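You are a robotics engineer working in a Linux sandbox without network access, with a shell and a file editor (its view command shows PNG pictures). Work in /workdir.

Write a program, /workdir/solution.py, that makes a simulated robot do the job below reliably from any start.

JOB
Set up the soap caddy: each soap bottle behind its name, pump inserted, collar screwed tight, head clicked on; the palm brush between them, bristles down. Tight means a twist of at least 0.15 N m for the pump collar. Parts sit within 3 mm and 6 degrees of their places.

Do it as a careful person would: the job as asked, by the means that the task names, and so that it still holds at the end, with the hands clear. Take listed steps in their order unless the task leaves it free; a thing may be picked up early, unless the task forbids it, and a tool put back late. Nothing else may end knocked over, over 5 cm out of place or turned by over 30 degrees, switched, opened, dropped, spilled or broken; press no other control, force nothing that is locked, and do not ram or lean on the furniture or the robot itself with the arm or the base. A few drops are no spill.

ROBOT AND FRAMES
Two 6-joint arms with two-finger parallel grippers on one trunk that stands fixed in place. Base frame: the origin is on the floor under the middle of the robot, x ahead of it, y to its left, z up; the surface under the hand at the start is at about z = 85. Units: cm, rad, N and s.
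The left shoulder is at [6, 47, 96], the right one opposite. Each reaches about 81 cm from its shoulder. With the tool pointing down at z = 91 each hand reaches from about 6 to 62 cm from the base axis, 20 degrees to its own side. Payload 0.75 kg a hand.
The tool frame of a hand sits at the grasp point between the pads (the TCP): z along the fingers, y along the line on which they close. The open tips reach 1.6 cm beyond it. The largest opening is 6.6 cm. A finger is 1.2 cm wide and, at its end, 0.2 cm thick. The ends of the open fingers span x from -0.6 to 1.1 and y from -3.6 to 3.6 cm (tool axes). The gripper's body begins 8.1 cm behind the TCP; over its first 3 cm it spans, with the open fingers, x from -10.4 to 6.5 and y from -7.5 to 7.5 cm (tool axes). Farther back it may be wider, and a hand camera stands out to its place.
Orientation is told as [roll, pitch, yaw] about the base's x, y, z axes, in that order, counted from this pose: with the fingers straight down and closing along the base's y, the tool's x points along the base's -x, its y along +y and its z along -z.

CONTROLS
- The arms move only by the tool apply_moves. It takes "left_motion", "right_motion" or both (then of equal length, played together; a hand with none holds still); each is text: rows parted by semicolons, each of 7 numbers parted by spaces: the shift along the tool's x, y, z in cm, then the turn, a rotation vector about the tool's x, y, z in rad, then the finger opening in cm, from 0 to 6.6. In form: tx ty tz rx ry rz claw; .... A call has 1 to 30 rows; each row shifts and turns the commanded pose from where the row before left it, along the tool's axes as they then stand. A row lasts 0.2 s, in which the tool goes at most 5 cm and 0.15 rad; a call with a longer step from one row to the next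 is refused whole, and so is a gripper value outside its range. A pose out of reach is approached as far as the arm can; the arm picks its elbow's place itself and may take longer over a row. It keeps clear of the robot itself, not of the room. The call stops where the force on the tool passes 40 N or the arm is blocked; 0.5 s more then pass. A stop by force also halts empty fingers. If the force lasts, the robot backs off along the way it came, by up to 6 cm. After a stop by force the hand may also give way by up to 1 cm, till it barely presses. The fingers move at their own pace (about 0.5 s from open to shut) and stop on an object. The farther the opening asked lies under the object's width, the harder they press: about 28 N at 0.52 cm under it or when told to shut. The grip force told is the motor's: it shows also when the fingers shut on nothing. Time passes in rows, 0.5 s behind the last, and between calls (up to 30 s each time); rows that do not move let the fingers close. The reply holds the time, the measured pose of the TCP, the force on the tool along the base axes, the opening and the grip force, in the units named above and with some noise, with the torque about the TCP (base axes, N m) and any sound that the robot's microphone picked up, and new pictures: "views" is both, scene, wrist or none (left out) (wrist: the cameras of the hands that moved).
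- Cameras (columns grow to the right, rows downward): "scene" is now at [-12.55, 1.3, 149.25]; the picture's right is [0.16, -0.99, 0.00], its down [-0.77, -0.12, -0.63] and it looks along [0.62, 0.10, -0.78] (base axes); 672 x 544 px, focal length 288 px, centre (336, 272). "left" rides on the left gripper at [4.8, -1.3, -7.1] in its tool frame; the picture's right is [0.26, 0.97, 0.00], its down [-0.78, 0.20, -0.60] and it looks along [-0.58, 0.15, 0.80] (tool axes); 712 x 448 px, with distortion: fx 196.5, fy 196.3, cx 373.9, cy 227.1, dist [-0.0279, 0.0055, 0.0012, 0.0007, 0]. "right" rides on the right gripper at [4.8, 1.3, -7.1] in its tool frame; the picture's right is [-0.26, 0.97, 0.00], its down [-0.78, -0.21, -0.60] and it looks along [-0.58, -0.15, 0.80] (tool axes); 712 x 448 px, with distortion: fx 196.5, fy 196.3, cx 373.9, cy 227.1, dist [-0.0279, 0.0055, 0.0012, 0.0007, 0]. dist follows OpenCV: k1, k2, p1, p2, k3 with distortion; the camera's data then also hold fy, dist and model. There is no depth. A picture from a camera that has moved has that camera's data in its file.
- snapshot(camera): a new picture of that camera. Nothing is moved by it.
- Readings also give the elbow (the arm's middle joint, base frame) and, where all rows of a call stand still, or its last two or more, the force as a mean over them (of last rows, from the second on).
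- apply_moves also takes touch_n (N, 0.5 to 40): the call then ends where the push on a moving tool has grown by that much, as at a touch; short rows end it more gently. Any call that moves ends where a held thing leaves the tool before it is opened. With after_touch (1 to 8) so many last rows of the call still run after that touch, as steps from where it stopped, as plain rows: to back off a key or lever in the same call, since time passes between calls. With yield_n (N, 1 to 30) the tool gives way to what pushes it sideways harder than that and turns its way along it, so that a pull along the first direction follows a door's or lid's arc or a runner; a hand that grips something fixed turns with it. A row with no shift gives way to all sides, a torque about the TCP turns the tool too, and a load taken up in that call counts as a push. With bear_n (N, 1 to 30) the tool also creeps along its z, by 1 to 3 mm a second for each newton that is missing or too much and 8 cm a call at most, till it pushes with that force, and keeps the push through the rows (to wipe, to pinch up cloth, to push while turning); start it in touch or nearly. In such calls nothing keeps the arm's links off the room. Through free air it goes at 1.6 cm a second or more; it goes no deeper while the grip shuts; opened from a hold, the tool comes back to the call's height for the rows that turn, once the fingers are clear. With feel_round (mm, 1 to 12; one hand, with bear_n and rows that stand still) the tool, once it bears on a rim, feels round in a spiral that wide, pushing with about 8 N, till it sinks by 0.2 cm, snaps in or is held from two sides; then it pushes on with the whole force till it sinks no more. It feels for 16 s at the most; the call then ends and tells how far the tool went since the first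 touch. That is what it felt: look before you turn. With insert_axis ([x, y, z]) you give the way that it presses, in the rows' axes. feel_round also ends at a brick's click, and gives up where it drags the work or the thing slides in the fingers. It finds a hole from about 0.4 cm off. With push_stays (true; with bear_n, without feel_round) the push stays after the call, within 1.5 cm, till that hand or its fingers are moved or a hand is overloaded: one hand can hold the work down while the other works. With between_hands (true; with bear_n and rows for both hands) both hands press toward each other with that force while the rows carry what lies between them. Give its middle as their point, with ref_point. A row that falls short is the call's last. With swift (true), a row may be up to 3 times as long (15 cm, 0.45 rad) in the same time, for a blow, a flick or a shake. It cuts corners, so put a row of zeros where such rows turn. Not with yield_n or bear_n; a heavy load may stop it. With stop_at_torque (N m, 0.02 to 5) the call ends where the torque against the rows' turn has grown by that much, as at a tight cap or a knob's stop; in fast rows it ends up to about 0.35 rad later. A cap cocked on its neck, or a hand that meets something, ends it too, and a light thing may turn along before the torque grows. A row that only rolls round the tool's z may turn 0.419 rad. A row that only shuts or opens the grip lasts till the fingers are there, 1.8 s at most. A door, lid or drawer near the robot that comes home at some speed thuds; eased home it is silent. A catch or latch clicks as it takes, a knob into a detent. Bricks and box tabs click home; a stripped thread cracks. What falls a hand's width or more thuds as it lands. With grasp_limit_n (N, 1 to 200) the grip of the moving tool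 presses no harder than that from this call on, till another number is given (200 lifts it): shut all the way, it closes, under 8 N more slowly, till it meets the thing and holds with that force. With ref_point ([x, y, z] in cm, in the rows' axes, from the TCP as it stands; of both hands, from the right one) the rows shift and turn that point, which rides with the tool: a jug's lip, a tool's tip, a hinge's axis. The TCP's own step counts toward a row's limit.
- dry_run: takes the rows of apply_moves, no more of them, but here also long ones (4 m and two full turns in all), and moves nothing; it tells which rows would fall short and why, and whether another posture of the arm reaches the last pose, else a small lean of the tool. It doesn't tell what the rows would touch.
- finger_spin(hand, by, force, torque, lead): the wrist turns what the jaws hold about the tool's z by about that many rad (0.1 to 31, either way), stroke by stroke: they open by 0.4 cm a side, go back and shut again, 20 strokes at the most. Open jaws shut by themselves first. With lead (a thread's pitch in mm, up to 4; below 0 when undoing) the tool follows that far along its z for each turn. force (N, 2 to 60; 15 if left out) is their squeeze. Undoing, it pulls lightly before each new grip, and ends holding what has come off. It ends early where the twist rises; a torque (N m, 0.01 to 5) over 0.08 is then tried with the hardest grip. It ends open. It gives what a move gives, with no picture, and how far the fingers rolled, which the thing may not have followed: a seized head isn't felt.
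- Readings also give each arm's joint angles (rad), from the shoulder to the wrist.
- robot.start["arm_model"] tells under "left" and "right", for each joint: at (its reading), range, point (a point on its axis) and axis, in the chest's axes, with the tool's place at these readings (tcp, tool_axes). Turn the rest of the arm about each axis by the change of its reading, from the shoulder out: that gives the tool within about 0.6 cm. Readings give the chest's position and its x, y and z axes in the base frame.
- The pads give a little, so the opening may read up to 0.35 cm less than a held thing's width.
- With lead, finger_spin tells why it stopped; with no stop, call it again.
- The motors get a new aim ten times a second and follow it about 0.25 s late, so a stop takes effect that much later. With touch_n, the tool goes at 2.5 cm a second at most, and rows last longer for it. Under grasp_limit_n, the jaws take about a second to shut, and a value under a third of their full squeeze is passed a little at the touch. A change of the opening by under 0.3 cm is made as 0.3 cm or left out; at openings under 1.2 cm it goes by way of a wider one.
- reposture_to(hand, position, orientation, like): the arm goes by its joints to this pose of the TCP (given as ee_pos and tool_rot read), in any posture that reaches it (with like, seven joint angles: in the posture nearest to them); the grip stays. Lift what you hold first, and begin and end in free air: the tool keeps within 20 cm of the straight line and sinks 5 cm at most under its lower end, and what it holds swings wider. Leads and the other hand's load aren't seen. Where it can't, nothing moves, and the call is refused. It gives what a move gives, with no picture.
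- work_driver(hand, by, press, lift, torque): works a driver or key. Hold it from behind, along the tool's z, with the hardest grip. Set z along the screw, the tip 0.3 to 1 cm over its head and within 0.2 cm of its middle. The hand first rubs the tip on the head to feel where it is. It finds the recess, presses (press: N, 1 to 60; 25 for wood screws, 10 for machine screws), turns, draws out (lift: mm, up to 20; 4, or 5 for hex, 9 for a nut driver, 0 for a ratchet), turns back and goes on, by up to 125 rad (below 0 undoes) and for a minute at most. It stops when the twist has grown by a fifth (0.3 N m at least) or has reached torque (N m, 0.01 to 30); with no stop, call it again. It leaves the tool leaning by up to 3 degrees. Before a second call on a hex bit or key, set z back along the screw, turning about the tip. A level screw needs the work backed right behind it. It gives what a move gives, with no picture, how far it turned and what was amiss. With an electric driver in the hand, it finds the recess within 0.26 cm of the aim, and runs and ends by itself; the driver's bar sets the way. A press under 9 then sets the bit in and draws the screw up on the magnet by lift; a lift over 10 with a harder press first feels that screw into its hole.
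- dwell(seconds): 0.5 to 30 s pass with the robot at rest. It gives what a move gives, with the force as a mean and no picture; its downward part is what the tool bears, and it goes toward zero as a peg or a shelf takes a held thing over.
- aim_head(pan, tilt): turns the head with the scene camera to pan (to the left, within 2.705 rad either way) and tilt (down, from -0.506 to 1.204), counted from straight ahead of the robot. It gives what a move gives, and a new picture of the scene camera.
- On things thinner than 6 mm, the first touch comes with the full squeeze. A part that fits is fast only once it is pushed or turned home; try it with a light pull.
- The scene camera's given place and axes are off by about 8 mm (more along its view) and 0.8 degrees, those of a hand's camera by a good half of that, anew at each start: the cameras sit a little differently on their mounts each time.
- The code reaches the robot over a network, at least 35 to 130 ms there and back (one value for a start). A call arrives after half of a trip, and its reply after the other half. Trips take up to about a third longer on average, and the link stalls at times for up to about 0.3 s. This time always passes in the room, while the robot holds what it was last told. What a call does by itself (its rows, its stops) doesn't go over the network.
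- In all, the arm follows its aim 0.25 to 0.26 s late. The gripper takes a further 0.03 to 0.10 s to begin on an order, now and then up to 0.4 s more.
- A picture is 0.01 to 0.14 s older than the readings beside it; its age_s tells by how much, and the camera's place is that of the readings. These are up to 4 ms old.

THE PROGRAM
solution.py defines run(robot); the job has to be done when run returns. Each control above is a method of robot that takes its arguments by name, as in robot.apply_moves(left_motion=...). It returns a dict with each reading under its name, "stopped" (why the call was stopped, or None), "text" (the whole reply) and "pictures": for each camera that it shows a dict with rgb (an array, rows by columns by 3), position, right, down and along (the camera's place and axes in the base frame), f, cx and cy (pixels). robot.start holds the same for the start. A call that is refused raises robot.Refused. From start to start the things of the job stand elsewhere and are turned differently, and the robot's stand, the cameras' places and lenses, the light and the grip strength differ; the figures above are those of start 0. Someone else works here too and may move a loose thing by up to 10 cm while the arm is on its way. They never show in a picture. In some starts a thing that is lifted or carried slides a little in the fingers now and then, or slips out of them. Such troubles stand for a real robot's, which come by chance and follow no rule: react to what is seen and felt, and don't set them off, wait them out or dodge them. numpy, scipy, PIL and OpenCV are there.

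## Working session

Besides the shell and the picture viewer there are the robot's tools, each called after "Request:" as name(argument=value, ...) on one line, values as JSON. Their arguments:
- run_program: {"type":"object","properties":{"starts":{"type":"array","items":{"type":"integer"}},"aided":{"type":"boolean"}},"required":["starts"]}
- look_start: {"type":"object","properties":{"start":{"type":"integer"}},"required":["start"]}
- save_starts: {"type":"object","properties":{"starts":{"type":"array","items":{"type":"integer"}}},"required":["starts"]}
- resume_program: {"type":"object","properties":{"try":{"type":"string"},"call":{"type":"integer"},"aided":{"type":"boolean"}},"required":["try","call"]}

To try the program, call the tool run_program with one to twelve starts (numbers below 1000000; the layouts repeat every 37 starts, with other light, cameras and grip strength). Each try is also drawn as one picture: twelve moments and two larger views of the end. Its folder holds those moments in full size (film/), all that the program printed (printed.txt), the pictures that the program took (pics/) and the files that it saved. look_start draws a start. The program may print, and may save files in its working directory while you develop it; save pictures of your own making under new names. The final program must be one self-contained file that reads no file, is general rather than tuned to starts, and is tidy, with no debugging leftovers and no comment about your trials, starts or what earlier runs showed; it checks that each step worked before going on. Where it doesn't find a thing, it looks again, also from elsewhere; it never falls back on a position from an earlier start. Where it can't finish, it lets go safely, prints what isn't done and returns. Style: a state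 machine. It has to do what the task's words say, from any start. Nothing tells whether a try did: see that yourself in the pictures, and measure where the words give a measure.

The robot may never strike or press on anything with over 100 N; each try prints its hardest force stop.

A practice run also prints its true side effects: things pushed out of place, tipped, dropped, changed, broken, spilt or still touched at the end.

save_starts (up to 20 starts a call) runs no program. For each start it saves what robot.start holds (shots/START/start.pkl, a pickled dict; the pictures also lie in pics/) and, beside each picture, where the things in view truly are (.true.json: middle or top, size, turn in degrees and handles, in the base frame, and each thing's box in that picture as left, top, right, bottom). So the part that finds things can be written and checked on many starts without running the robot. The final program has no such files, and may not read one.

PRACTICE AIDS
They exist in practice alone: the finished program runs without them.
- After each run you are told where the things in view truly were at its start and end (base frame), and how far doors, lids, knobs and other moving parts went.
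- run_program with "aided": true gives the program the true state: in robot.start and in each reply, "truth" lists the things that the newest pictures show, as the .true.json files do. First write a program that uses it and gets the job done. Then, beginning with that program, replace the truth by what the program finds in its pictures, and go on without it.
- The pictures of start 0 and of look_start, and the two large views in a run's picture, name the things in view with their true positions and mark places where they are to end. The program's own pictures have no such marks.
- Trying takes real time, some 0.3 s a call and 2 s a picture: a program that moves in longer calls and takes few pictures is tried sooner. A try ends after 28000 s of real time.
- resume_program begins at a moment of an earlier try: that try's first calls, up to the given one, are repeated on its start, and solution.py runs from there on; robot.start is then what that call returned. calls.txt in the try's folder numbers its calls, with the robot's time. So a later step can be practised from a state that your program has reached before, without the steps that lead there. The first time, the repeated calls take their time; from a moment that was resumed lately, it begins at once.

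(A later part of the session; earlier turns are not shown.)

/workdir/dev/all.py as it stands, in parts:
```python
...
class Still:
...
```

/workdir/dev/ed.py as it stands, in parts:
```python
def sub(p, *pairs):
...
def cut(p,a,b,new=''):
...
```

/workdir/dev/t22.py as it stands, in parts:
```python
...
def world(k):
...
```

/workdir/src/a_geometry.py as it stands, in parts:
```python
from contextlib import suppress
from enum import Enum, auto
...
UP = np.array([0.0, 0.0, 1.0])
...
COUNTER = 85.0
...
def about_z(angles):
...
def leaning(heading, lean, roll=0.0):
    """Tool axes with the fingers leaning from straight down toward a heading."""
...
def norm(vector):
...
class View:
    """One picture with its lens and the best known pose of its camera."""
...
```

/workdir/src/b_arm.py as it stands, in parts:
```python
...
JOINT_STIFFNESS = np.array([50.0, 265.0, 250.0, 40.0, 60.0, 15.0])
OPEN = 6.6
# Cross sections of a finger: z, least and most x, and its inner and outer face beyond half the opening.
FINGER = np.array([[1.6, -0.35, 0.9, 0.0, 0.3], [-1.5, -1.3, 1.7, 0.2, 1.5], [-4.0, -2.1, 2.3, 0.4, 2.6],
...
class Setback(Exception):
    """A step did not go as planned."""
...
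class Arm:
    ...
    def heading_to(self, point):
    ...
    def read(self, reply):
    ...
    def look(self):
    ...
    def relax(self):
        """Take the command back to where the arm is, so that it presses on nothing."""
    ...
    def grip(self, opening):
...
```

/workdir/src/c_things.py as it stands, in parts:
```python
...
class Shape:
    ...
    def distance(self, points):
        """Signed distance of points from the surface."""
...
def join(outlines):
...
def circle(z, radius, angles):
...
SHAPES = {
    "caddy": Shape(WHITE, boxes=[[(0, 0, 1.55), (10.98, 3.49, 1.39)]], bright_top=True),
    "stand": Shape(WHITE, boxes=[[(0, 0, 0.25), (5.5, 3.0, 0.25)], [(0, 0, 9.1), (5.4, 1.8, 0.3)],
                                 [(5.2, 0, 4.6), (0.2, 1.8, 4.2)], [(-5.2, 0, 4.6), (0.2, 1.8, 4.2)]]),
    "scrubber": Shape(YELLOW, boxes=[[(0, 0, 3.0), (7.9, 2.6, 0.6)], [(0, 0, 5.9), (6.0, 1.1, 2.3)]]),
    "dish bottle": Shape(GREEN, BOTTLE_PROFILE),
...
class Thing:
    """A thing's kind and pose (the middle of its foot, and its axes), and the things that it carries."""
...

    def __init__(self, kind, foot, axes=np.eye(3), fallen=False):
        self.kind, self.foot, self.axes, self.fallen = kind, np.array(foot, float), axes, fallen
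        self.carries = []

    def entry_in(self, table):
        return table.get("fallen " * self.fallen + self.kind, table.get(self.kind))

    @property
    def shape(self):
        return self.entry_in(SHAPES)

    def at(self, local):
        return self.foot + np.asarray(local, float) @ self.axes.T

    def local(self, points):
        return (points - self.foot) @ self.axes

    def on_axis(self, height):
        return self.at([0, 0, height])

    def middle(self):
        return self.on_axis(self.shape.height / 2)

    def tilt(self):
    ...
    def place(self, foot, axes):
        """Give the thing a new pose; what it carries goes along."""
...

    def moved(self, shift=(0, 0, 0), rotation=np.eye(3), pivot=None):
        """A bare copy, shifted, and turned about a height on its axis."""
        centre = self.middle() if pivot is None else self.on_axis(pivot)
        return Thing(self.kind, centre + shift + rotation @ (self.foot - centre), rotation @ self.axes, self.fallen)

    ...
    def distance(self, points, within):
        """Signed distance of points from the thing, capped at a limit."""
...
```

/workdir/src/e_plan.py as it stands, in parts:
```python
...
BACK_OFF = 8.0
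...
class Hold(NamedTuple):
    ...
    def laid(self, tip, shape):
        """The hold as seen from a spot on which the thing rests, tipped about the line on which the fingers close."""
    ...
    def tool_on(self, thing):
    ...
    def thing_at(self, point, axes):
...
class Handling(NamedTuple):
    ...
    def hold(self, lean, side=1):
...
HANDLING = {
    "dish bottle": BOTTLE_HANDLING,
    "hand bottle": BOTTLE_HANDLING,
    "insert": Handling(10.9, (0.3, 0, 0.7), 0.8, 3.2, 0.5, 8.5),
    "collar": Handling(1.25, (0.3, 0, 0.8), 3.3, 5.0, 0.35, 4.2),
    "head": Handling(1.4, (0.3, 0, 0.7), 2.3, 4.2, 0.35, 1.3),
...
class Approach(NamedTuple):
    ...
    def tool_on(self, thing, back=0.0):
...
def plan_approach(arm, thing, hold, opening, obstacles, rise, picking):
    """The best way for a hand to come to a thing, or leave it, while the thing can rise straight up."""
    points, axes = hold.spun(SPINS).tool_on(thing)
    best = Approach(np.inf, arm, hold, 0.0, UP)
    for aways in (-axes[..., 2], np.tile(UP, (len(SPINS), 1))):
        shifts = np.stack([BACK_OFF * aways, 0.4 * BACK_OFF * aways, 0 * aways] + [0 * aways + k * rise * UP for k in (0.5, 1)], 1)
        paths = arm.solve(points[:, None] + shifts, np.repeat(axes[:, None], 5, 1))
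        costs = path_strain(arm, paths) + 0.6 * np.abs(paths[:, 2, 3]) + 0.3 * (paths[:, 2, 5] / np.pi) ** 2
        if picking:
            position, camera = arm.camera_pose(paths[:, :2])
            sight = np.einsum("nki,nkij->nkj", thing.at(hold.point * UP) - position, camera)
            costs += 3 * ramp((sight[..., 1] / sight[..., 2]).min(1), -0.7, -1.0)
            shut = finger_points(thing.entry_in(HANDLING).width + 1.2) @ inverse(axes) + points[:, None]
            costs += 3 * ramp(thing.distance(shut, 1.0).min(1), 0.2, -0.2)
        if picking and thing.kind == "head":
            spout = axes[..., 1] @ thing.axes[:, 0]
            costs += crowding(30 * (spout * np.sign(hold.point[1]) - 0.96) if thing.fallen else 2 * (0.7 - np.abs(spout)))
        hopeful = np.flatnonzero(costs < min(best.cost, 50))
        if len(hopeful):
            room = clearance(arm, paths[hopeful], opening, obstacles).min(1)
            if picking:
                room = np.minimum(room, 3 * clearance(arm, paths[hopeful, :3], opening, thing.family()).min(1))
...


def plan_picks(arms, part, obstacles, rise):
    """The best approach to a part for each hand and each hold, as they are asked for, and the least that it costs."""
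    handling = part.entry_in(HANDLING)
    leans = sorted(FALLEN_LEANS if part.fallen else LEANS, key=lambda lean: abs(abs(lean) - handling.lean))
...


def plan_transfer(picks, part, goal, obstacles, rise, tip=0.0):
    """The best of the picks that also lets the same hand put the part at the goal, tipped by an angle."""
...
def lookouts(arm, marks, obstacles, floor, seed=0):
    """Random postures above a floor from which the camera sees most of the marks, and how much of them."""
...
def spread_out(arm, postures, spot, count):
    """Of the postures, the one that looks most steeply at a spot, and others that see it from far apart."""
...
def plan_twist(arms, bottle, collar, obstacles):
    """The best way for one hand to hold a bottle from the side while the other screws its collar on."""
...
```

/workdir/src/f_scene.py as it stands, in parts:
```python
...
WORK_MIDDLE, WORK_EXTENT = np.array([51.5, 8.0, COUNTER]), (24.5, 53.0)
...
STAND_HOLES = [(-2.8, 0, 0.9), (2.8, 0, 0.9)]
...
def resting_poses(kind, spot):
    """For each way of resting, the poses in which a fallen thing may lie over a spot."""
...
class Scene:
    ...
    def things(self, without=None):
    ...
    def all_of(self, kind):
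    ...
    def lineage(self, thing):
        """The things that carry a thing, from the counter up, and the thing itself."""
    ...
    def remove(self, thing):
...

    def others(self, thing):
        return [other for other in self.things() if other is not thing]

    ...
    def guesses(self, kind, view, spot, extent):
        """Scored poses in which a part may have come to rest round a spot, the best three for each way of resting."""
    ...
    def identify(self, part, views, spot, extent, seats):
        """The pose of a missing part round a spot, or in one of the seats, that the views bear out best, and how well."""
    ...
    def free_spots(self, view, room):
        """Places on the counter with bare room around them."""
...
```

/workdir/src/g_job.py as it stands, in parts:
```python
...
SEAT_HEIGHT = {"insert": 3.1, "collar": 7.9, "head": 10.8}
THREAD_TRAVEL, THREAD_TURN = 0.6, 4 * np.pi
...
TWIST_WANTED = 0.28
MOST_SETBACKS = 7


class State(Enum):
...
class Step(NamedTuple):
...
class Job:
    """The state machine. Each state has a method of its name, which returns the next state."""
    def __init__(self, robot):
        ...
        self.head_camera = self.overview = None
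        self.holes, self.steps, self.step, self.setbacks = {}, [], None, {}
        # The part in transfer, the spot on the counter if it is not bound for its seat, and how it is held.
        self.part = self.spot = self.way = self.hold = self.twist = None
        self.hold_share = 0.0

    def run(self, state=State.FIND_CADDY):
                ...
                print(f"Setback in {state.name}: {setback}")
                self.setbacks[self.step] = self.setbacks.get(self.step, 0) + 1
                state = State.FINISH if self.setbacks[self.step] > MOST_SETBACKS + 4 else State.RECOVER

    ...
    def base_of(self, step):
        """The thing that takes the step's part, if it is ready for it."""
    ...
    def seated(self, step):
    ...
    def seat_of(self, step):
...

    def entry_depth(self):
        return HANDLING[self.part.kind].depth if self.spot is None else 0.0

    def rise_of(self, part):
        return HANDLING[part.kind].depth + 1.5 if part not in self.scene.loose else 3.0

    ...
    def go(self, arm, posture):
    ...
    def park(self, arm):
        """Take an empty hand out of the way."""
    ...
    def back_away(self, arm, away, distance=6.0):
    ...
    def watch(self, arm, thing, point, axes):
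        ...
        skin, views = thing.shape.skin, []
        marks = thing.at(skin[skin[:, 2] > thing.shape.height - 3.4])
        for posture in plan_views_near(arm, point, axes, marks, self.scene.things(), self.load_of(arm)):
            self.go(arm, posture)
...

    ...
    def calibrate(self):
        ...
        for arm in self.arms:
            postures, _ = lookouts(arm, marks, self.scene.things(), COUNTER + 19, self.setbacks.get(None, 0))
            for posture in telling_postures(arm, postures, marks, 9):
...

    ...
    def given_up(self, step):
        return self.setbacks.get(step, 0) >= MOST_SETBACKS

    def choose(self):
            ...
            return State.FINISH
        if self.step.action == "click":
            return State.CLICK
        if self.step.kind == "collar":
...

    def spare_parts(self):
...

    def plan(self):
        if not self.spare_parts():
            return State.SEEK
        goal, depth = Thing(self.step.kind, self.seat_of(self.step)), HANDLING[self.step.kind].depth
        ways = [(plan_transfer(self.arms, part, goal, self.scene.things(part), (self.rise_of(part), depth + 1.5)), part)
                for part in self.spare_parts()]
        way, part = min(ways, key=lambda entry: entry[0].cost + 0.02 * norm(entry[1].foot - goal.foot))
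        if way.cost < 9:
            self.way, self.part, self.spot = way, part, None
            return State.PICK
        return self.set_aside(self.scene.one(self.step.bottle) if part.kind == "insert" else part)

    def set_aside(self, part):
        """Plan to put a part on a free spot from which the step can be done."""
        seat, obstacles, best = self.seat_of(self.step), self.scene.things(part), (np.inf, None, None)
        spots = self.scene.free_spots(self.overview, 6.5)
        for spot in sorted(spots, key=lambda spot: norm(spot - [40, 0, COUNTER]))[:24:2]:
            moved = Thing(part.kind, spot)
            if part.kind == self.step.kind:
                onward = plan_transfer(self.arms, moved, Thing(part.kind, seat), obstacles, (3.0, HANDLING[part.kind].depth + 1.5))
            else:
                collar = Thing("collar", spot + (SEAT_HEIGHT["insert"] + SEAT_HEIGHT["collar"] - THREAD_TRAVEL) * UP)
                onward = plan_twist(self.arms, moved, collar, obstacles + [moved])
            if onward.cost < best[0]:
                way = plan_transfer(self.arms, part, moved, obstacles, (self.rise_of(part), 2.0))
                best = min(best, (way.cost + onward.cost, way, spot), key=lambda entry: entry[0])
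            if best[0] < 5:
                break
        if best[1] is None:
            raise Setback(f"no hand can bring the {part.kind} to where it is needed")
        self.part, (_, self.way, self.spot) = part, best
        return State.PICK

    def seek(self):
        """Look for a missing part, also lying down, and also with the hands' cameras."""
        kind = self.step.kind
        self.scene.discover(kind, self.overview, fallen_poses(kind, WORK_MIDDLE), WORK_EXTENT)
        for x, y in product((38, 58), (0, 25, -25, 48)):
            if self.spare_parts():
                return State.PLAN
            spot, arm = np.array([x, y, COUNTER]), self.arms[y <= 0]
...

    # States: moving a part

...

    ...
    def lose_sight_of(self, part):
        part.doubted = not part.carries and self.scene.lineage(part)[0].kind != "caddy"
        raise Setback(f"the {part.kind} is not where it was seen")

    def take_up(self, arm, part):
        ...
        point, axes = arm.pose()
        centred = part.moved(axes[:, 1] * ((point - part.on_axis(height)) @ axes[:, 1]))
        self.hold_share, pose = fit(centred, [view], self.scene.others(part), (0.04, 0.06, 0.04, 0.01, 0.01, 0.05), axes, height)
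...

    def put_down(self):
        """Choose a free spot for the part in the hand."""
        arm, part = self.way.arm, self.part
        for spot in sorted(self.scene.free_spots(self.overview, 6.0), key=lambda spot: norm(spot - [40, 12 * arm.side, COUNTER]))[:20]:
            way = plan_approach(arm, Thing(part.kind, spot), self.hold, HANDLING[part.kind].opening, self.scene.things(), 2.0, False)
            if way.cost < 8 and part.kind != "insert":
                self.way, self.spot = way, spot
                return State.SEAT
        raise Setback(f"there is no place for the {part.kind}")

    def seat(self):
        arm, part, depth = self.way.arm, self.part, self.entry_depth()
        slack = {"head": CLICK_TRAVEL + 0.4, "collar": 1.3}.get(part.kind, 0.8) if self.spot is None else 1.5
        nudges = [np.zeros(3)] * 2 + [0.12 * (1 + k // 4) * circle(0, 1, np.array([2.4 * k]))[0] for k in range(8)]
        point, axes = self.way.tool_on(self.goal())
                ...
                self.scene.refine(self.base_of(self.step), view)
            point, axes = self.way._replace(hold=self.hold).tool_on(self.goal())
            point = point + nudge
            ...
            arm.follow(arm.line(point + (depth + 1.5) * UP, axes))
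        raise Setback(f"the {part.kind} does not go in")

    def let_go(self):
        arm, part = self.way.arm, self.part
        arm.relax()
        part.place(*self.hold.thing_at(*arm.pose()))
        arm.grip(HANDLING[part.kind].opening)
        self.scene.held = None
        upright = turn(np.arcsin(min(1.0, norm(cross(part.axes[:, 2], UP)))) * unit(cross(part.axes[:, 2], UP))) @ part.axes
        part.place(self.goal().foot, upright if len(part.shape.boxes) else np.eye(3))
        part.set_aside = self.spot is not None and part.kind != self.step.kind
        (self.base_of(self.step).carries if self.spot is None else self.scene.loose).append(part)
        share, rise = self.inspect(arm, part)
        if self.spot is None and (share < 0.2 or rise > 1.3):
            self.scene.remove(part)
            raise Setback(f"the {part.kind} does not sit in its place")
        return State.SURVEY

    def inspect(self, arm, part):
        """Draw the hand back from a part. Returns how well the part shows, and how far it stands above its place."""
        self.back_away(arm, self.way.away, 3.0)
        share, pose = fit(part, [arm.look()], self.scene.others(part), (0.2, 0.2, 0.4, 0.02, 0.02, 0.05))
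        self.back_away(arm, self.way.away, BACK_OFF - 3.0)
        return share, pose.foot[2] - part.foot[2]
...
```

```bash
cd /workdir && python3 - <<'E'
import sys; sys.path.insert(0,'dev')
from ed import *
sub('c_things.py',('''    @property
    def shape(self):
        return self.entry_in(SHAPES)
''','''    @property
    def shape(self):
        return self.entry_in(SHAPES)

    @property
    def handling(self):
        return self.entry_in(HANDLING)
'''))
s=open('src/e_plan.py').read().replace('thing.entry_in(HANDLING)','thing.handling').replace('part.entry_in(HANDLING)','part.handling'); open('src/e_plan.py','w').write(s)
s=open('src/g_job.py').read().replace('HANDLING[part.kind]','part.handling').replace('HANDLING[self.part.kind]','self.part.handling'); open('src/g_job.py','w').write(s)
sub('f_scene.py',('''    def others(self''','''    def lose(self, part):
        """Note that a part has to be sought, starting from where it was last."""
        if part is self.held:
            self.held = None
        else:
            self.remove(part)
        self.missing.append(part)

    def regain(self, part, pose, seats):
        """Note where a missing part is; it may be in one of the seats."""
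        part.place(pose.foot, pose.axes)
        part.fallen = part.tilt() > 0.2
        if not part.fallen:
            part.straighten(part.foot)
        carriers = [carrier for carrier, seat in seats if norm(part.foot - seat) < 1.0 and not part.fallen]
        (carriers[0].carries if carriers else self.loose).append(part)
        self.missing.remove(part)

    def others(self'''))
sub('c_things.py',('''    def moved(self''','''    def straighten(self, foot):
        self.place(foot, about_z(np.arctan2(self.axes[1, 0], self.axes[0, 0]) * bool(len(self.shape.boxes))))

    def moved(self'''))
sub('g_job.py',
('MOST_SETBACKS = 7\n','MOST_SETBACKS = 8\nSTANDING, LYING = (0.0, 0.2), (1.57, 1.8)\nHOPEFUL, CONVINCING = 0.3, 0.4\n'),
('''        # The part in transfer, the spot on the counter if it is not bound for its seat, and how it is held.
        self.part = self.spot = self.way = self.hold = self.twist = None
        self.hold_share = 0.0
''','''        # The part in transfer and how it is held; if it is not bound for its seat, its spot and how it is tipped there.
        self.part = self.spot = self.way = self.hold = self.twist = None
        self.tip = self.hold_share = 0.0
'''),
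('''                self.setbacks[self.step] = self.setbacks.get(self.step, 0) + 1
''','''                self.setbacks[self.step] += 1
'''),
('''self.holes, self.steps, self.step, self.setbacks = {}, [], None, {}''','''self.holes, self.steps, self.step, self.setbacks = {}, [], None, Counter()'''),
('self.setbacks.get(None, 0)','self.setbacks[None]'),
('return self.setbacks.get(step, 0) >= MOST','return self.setbacks[step] >= MOST'),
('''    def entry_depth(self):''','''    def free_seats(self, kind):
        """The empty places that take a part of a kind, each with the thing that they are in."""
        seats = [(self.base_of(step), self.seat_of(step)) for step in self.steps
                 if step[:2] == ("seat", kind) and self.base_of(step) in self.scene.things() and not self.seated(step)]
        for stand in self.scene.all_of("stand") if kind == "insert" else ():
            seats += [(stand, hole) for hole in stand.at(STAND_HOLES) if all(norm(hole - other.foot) > 2 for other in stand.carries)]
        return seats

    def final_hold(self):
        return self.hold.laid(self.tip, self.part.shape)

    def entry_depth(self):'''),
('''        if arm.gap < 0.5 * part.handling.width:
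''','''        if arm.gap < SHUT:
'''),
('''        marks = thing.at(skin[skin[:, 2] > thing.shape.height - 3.4])
''','''        marks = thing.at(skin[(skin[:, 2] > thing.shape.height - 3.4) | thing.fallen])
'''),
('''        if self.step.action == "click":
''','''        if self.scene.missing:
            return State.SEEK
        if self.step.action == "click":
'''),
('''        part.doubted = not part.carries and self.scene.lineage(part)[0].kind != "caddy"
''','''        if self.scene.lineage(part)[0].kind != "caddy":
            self.scene.lose(part)
'''),
('''((point - part.on_axis(height)) @ axes[:, 1]))''','''((point - part.on_axis(height)) @ axes[:, 1] - self.way.hold.point[1]))'''),
('''self.goal(), self.hold, part.handling.opening''','''self.goal(), self.final_hold(), part.handling.opening'''),
('self.way._replace(hold=self.hold)','self.way._replace(hold=self.final_hold())'),
('''        if self.scene.held and self.way.arm.gap < 0.5 * self.part.handling.width:
            self.scene.held = None
''','''        if self.scene.held and self.way.arm.gap < SHUT:
            self.part.place(*self.hold.thing_at(*self.way.arm.pose()))
            self.scene.lose(self.part)
'''),
)
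sub('a_geometry.py',('from contextlib','from collections import Counter\nfrom contextlib'))
sub('b_arm.py',('OPEN = 6.6\n','OPEN, SHUT = 6.6, 0.3\n'))
cut('g_job.py','    def plan(self):','    # States: moving a part','''    def plan(self):
        parts = [part for part in self.spare_parts() if part.fallen] or self.spare_parts()
        if not parts:
            self.scene.missing.append(Thing(self.step.kind, WORK_MIDDLE))
            return State.SEEK
        if parts[0].fallen and self.step.kind != "insert":
            return self.turn_over(parts[0])
        goal = Thing(self.step.kind, self.seat_of(self.step))
        way, part = min(((plan_transfer(self.picks_of(part), part, goal, self.scene.things(part), goal.handling.depth + 1.5), part)
                         for part in parts), key=lambda entry: entry[0].cost + 0.02 * norm(entry[1].foot - goal.foot))
        if way.cost < 9:
            self.way, self.part, self.spot, self.tip = way, part, None, 0.0
            return State.PICK
        if part.fallen:
            return self.turn_over(part)
        return self.set_aside(self.scene.one(self.step.bottle) if part.kind == "insert" else part)

    def picks_of(self, part):
        return plan_picks(self.arms, part, self.scene.things(part), self.rise_of(part))

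    def handy_spots(self, room):
        return sorted(self.scene.free_spots(self.overview, room), key=lambda spot: norm(spot - [40, 0, COUNTER]))[:24:2]

    def set_aside(self, part):
        """Plan to put a part on a free spot from which the step can be done."""
        picks, obstacles, best = self.picks_of(part), self.scene.things(part), (np.inf, None, None)
        for spot in self.handy_spots(6.5):
            moved = Thing(part.kind, spot)
            if part.kind == self.step.kind:
                onward = plan_transfer(plan_picks(self.arms, moved, obstacles, 3.0), moved, Thing(part.kind, self.seat_of(self.step)),
                                       obstacles, part.handling.depth + 1.5)
            else:
                collar = Thing("collar", spot + (SEAT_HEIGHT["insert"] + SEAT_HEIGHT["collar"] - THREAD_TRAVEL) * UP)
                onward = plan_twist(self.arms, moved, collar, obstacles + [moved])
            if onward.cost < best[0]:
                way = plan_transfer(picks, part, moved, obstacles, 2.0)
                best = min(best, (way.cost + onward.cost, way, spot), key=lambda entry: entry[0])
            if best[0] < 5:
                break
        if best[1] is None:
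            raise Setback(f"no hand can bring the {part.kind} to where it is needed")
        self.part, self.tip, (_, self.way, self.spot) = part, 0.0, best
        return State.PICK

    def turn_over(self, part):
        """Plan to stand a fallen part on a free spot, or else to lay it down there, a step nearer to that."""
        picks, obstacles, spots = self.picks_of(part), self.scene.things(part), self.handy_spots(5.0 + part.shape.height / 4)[::2]
        for tips in (STANDING, LYING)[part.kind == "insert":]:
            ways = [(plan_transfer(picks, part, Thing(part.kind, spot), obstacles, 2.0, tip), spot, tip)
                    for spot, tip in product(spots, tips)]
            if any(way.cost < 14 for way, _, _ in ways):
                self.way, self.spot, self.tip = min(ways, key=lambda entry: entry[0].cost + 3 * entry[2])
                self.part = part
                return State.PICK
        raise Setback(f"no hand can take the {part.kind} as it lies")

    # States: seeking a part

    def seek(self):
        """Look for a missing part from above: where it was last, where the head's camera hints at it, then all over."""
        part, searched = self.scene.missing[0], []
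        seats, hints = self.free_seats(part.kind), self.scene.guesses(part.kind, self.overview, WORK_MIDDLE, WORK_EXTENT)
        hints = [pose.middle() for _, pose in sorted(hints, key=lambda hint: -hint[0])[:3]]
        for spot in [part.middle(), *hints, *(seat for _, seat in seats), *product((38, 58), (0, 20, -20, 40), [0])]:
            spot = np.r_[spot[:2], COUNTER]
            if any(norm(spot - other) < 5 for other in searched):
                continue
            searched.append(spot)
            score, pose = self.look_down(part, spot, 12.0, COUNTER + 18, seats)
            if score > HOPEFUL:
                score, pose = self.look_down(part, np.r_[pose.middle()[:2], COUNTER], 2.5, COUNTER + 10 + 0.6 * part.shape.height, seats)
                if score > CONVINCING:
                    self.scene.regain(part, pose, seats)
                    return State.CHOOSE
        self.scene.missing.remove(part)
        self.setbacks[self.step] += 2
        raise Setback(f"no {part.kind} is in sight")

    def look_down(self, part, spot, extent, floor, seats):
        """Look at the counter round a spot from several sides. Returns the part's likeliest pose, and how likely it is."""
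        marks, views = spot + circle(1, 0.7 * extent + part.shape.height / 3, np.arange(12.0)), []
        for arm in sorted(self.arms, key=lambda arm: norm(arm.shoulder - spot)):
            postures, _ = lookouts(arm, marks, self.scene.things(), floor, self.setbacks[self.step])
            if len(postures) and len(views) < 3:
                self.park(arm.partner)
                for posture in spread_out(arm, postures, spot, 4):
                    with suppress(Setback):
                        self.go(arm, posture)
                        views.append(arm.look())
        return self.scene.identify(part, views, spot, extent, [seat for _, seat in seats]) if len(views) > 1 else (0.0, part)

''')
cut('g_job.py','    def put_down(self):','    def seat(self):','''    def put_down(self):
        """Choose a free spot for the part in the hand."""
        arm, part = self.way.arm, self.part
        spots = sorted(self.scene.free_spots(self.overview, 7.0), key=lambda spot: norm(spot - [40, 12 * arm.side, COUNTER]))
        for tip, spot in product(LYING if part.kind == "insert" else STANDING + LYING, spots[:20:2]):
            way = plan_approach(arm, Thing(part.kind, spot), self.hold.laid(tip, part.shape), part.handling.opening,
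                                self.scene.things(), 2.0, False)
            if way.cost < 9:
                self.way, self.spot, self.tip = way, spot, tip
                return State.SEAT
        raise Setback(f"there is no place for the {part.kind}")

''')
sub('g_job.py',
('for k in range(8)]','for k in range(5)]'),
('''        raise Setback(f"the {part.kind} does not go in")
''','''        if self.spot is not None:
            raise Setback(f"the {part.kind} cannot be put down")
        self.setbacks[self.step] += 1
        return self.put_down()
'''))
cut('g_job.py','    def let_go(self):','    def inspect(','''    def let_go(self):
        arm, part = self.way.arm, self.part
        arm.relax()
        part.place(*self.hold.thing_at(*arm.pose()))
        arm.grip(part.handling.opening)
        if self.spot is not None and (part.fallen or self.tip):
            self.setbacks[self.step] += 1
            self.scene.lose(part)
            self.back_away(arm, self.way.away, BACK_OFF)
            return State.SURVEY
        self.scene.held, part.fallen = None, False
        part.straighten(self.goal().foot)
        part.set_aside = self.spot is not None and part.kind != self.step.kind
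        (self.base_of(self.step).carries if self.spot is None else self.scene.loose).append(part)
        share, rise = self.inspect(arm, part)
        if self.spot is None and (share < 0.2 or rise > 1.3):
            self.scene.lose(part)
            raise Setback(f"the {part.kind} does not sit in its place")
        return State.SURVEY

''')
E
bash dev/build.sh && cd dev && cat > v4.py <<'E'
# offline planning for fallen parts
from t22 import *
Thing.fallen=False
def one(a):
    k,kind=a; rng=np.random.default_rng(k*7+len(kind))
    st=pickle.load(open(f'../shots/{k}/start.pkl','rb')); job=Job(Still(st))
    for a in job.arms:
        p=np.array([33,42*a.side,116.]); a.joints=a.postures(p,leaning(a.heading_to(p),.3))
    job.overview=View(st['pictures']['scene']); job.overview.colour*=0
    W=world(k); job.scene.loose=W; cad=job.scene.one('caddy'); job.holes={'dish bottle':-7.5,'hand bottle':7.5,'brush':0}
    if 'bottle' not in kind:
        for b in ('dish bottle','hand bottle'):
            t=job.scene.one(b); W.remove(t); t.place(cad.at([job.holes[b],0,.8]),np.eye(3)); cad.carries.append(t)
    part=job.scene.one(kind); W.remove(part); job.step=Step('seat',kind,'dish bottle' if kind in SEAT_HEIGHT else kind)
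    if kind in('collar','head'): job.scene.one('dish bottle').carries=[Thing('insert',job.scene.one('dish bottle').on_axis(3.1))]
    for _ in range(100):
        spot=np.r_[part.foot[:2]*.7+cad.foot[:2]*.3+rng.normal(0,6,2),85]; cl=list(resting_poses(kind,spot)); cl=cl[:1] if kind=='insert' else cl[1:]
        cl=cl[rng.integers(len(cl))]; p=cl[rng.integers(len(cl))]
        if spot[0]>29 and min(t.distance(p.at(p.shape.skin),1.).min() for t in job.scene.things())>0: break
    near=min(t.distance(p.at(p.shape.skin),5.).min() for t in job.scene.things())
    part=p; out=f'{k:2d} {kind} {spot[:2].round(0)} near {near:.1f} t{np.degrees(p.tilt()):.0f} y{np.degrees(np.arctan2(p.axes[1,2],p.axes[0,2])):.0f}: '; t0=time.time()
    W.append(part); job.spare_parts=lambda:[part]
    for _ in range(4):
        try: job.plan()
        except Setback as e: out+='XXXX'; break
        h=job.way.hold; out+=f'{job.way.arm.name[0]} l{np.arctan2(-h.axes[2,0],-h.axes[2,2]):.1f} tip{job.tip} c{job.way.cost:.1f} | '
        if job.spot is None or job.tip<1: break
        W.remove(part); g=Thing(kind,job.spot); hl=h.laid(job.tip,part.shape); w=plan_approach(job.way.arm,g,hl,part.handling.opening,job.scene.things(),1.5,False)
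        f,ax=h.thing_at(*w.tool_on(g)); cl=[p for c in resting_poses(kind,job.spot) for p in c]; part=max(cl,key=lambda p:p.axes[:,2]@ax[:,2]+(kind=='head')*p.axes[:,0]@ax[:,0]-(kind=='insert')*abs(p.tilt()-1.47)); W.append(part)
    else: out+='LOOP'
    return out+'%.0fs'%(time.time()-t0)
if __name__=='__main__':
    print('\n'.join(Pool(2).map(one,[(k,kind) for kind in sys.argv[2:] for k in range(0,37,int(sys.argv[1]))],1)))
E
OMP_NUM_THREADS=1 timeout 570 python3 v4.py 4 collar head insert brush 'dish bottle'
```

```text
 0 collar [58. 18.] near 5.0 t180 y0: l l2.5 tip1.57 c4.9 | l l0.9 tip0.2 c1.0 | 5s
 4 collar [36. -9.] near 0.7 t90 y84: l l-0.9 tip0.2 c3.0 | 5s
 8 collar [30.  6.] near 3.5 t180 y0: l l2.5 tip1.57 c4.7 | XXXX4s
12 collar [39.  7.] near 0.7 t180 y0: r l-2.2 tip1.57 c5.4 | r l-0.9 tip0.2 c2.0 | 7s
16 collar [38. 16.] near 5.0 t90 y96: l l0.9 tip0.2 c1.2 | 2s
20 collar [36. 14.] near 1.2 t180 y0: l l2.5 tip1.57 c6.7 | r l-1.5 tip1.57 c1.4 | r l1.1 tip0.2 c2.4 | 8s
24 collar [40. 10.] near 1.6 t90 y-36: l l1.9 tip1.57 c2.0 | l l1.1 tip0.2 c3.2 | 5s
28 collar [42. -4.] near 0.8 t90 y84: l l-0.9 tip0.2 c3.0 | 4s
32 collar [36.  6.] near 3.4 t90 y-36: l l1.9 tip1.57 c2.0 | l l1.1 tip0.2 c1.6 | 6s
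36 collar [31. -2.] near 1.6 t180 y0: l l2.5 tip1.57 c4.9 | l l0.9 tip0.2 c1.5 | 6s
 0 head [47. -8.] near 1.0 t90 y132: l l-0.9 tip0.2 c3.1 | 1s
 4 head [ 34. -10.] near 2.6 t180 y-168: r l2.7 tip1.57 c5.6 | r l1.9 tip1.57 c4.4 | r l1.7 tip1.57 c2.3 | r l1.9 tip1.57 c3.3 | LOOP5s
 8 head [34.  7.] near 3.8 t180 y12: r l2.7 tip1.57 c5.9 | r l1.5 tip1.57 c2.1 | r l-1.1 tip0.2 c6.5 | 5s
12 head [34.  0.] near 2.3 t180 y-120: r l2.7 tip1.57 c6.1 | r l-1.1 tip0.2 c8.3 | 3s
16 head [38.  5.] near 5.0 t90 y-24: l l1.7 tip1.57 c2.3 | l l1.7 tip1.57 c2.4 | r l-1.1 tip0.2 c8.3 | 4s
20 head [40. 14.] near 0.1 t90 y24: XXXX1s
24 head [34. -4.] near 1.5 t90 y-156: XXXX1s
28 head [50. -3.] near 0.8 t90 y0: XXXX0s
32 head [36.  8.] near 1.8 t90 y108: XXXX1s
36 head [ 40. -12.] near 1.1 t90 y-12: r l2.0 tip1.57 c5.0 | r l1.7 tip1.57 c2.3 | XXXX4s
 0 insert [58. -8.] near 0.3 t84 y-96: XXXX2s
 4 insert [ 41. -24.] near 0.1 t84 y-96: r l-1.5 tip0.0 c3.7 | 1s
 8 insert [ 35. -16.] near 1.0 t84 y-48: r l-1.5 tip0.0 c3.2 | 1s
12 insert [49. -8.] near 2.9 t84 y72: r l1.9 tip0.0 c4.8 | 1s
16 insert [ 60. -10.] near 2.5 t84 y-36: XXXX1s
20 insert [42. -2.] near 0.7 t84 y-12: XXXX2s
24 insert [51. -9.] near 1.7 t84 y96: XXXX2s
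28 insert [ 67. -19.] near 5.0 t84 y84: XXXX1s
32 insert [ 53. -15.] near 2.0 t84 y-36: r l1.5 tip0.0 c2.0 | 1s
36 insert [ 48. -19.] near 3.7 t84 y-12: r l1.5 tip0.0 c1.5 | 0s
 0 brush [ 63. -13.] near 2.7 t95 y180: r l-1.5 tip1.57 c4.0 | r l-1.1 tip0.0 c1.6 | 3s
 4 brush [ 39. -37.] near 3.7 t95 y-36: r l1.1 tip0.0 c1.1 | 1s
 8 brush [ 34. -11.] near 1.4 t95 y60: l l1.5 tip0.2 c3.8 | 2s
12 brush [49. -9.] near 5.0 t95 y0: r l1.7 tip0.2 c3.4 | 2s
16 brush [ 56. -10.] near 0.6 t95 y-144: XXXX1s
20 brush [33. -0.] near 3.9 t95 y-48: r l-1.2 tip0.2 c2.0 | 3s
24 brush [ 30. -22.] near 5.0 t95 y96: l l-0.9 tip0.0 c1.4 | 1s
28 brush [ 50. -17.] near 1.9 t95 y-132: r l-1.1 tip0.0 c1.4 | 1s
32 brush [ 38. -15.] near 1.3 t95 y120: r l1.2 tip0.0 c1.3 | 2s
36 brush [ 33. -28.] near 3.4 t95 y12: r l1.5 tip0.2 c4.5 | 1s
 0 dish bottle [40. 11.] near 2.4 t90 y-144: l l1.2 tip0.0 c0.7 | 2s
 4 dish bottle [38. 13.] near 0.2 t90 y-84: XXXX1s
 8 dish bottle [43. 43.] near 5.0 t90 y180: l l1.2 tip0.0 c5.4 | 1s
12 dish bottle [49. 33.] near 3.2 t90 y-96: l l1.5 tip0.0 c3.9 | 1s
16 dish bottle [45. 38.] near 2.1 t90 y72: l l1.5 tip0.0 c0.9 | 1s
20 dish bottle [44. 35.] near 2.8 t90 y48: l l0.9 tip0.0 c0.9 | 1s
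24 dish bottle [39. 13.] near 0.3 t90 y84: XXXX1s
28 dish bottle [47. 18.] near 0.1 t90 y-48: l l1.5 tip0.0 c3.9 | 1s
32 dish bottle [53. 24.] near 4.8 t90 y-108: l l1.7 tip0.2 c1.9 | 2s
36 dish bottle [36. 28.] near 5.0 t90 y84: l l1.2 tip0.0 c0.7 | 1s
```

```bash
cd /workdir/dev && python3 - <<'E'
s=open('v4.py').read()
s=s.replace("except Setback as e: out+='XXXX'; break","""except Setback as e:
            out+='XXXX'+why(job,part); break""")
s=s.replace("def one(a):","""def why(job,part):
    obs=job.scene.things(part); res=[]
    for o,name in((obs,'all'),([],'none')):
        P=[(c+p().cost,p()) for c,p in plan_picks(job.arms,part,o,3.)]; c,p=min(P,key=lambda e:e[0]); res.append(f'{name}:{c:.1f}'+(f'/{p.arm.name[0]}{np.arctan2(-p.hold.axes[2,0],-p.hold.axes[2,2]):.1f} n{sum(np.isfinite(c) for c,_ in P)}' if c<99 else ''))
    sk=part.at(part.shape.skin); res+=[f'{t.kind}{t.distance(sk,9.).min():.1f}' for t in obs if t.distance(sk,9.).min()<8]
    return ' '+' '.join(res)+' '
def one(a):""")
open('v4.py','w').write(s)
E
OMP_NUM_THREADS=1 timeout 570 python3 v4.py 4 collar head insert brush 'dish bottle' | grep XXXX
```

```text
 8 collar [30.  6.] near 3.5 t180 y0: l l2.5 tip1.57 c4.7 | XXXX all:1.3/l-1.7 n13 none:0.5/l0.9 n18 caddy5.0 dish bottle6.0 collar5.1 5s
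20 head [40. 14.] near 0.1 t90 y24: XXXX all:inf none:2.1/l0.9 n19 caddy0.1 dish bottle3.0 insert5.7 hand bottle7.8 collar0.6 collar7.7 head6.1 1s
24 head [34. -4.] near 1.5 t90 y-156: XXXX all:inf none:2.1/r-1.5 n13 caddy3.8 hand bottle5.1 head1.5 1s
28 head [50. -3.] near 0.8 t90 y0: XXXX all:inf none:3.6/r2.0 n8 caddy0.8 hand bottle2.1 collar7.6 head1.3 1s
32 head [36.  8.] near 1.8 t90 y108: XXXX all:inf none:2.1/l-1.5 n18 caddy1.8 dish bottle2.8 insert6.0 collar1.9 collar6.9 1s
36 head [ 40. -12.] near 1.1 t90 y-12: r l2.0 tip1.57 c5.0 | r l1.7 tip1.57 c2.3 | XXXX all:2.3/r1.7 n3 none:2.1/r1.5 n5 caddy4.5 hand bottle5.5 head4.5 3s
 0 insert [58. -8.] near 0.3 t84 y-96: XXXX all:inf none:0.6/r-1.1 n14 caddy0.3 dish bottle7.0 hand bottle1.2 stand6.3 2s
16 insert [ 60. -10.] near 2.5 t84 y-36: XXXX all:inf none:2.6/r1.7 n11 caddy3.3 hand bottle4.6 stand2.5 1s
20 insert [42. -2.] near 0.7 t84 y-12: XXXX all:inf none:1.3/r1.7 n25 caddy1.3 hand bottle2.2 brush1.4 stand0.7 3s
24 insert [51. -9.] near 1.7 t84 y96: XXXX all:7.9/r2.2 n1 none:1.7/r-1.7 n22 caddy2.7 hand bottle4.0 stand1.7 2s
28 insert [ 67. -19.] near 5.0 t84 y84: XXXX all:inf none:3.6/r1.9 n9 stand6.1 1s
16 brush [ 56. -10.] near 0.6 t95 y-144: XXXX all:inf none:0.0/r-1.1 n8 caddy3.6 hand bottle5.7 insert3.4 insert7.7 stand0.6 2s
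 4 dish bottle [38. 13.] near 0.2 t90 y-84: XXXX all:inf none:0.5/l1.2 n21 caddy4.1 hand bottle2.6 collar0.2 2s
24 dish bottle [39. 13.] near 0.3 t90 y84: XXXX all:inf none:0.5/l-1.1 n20 caddy1.6 hand bottle1.4 collar0.3 head7.2 collar1.2 2s
```

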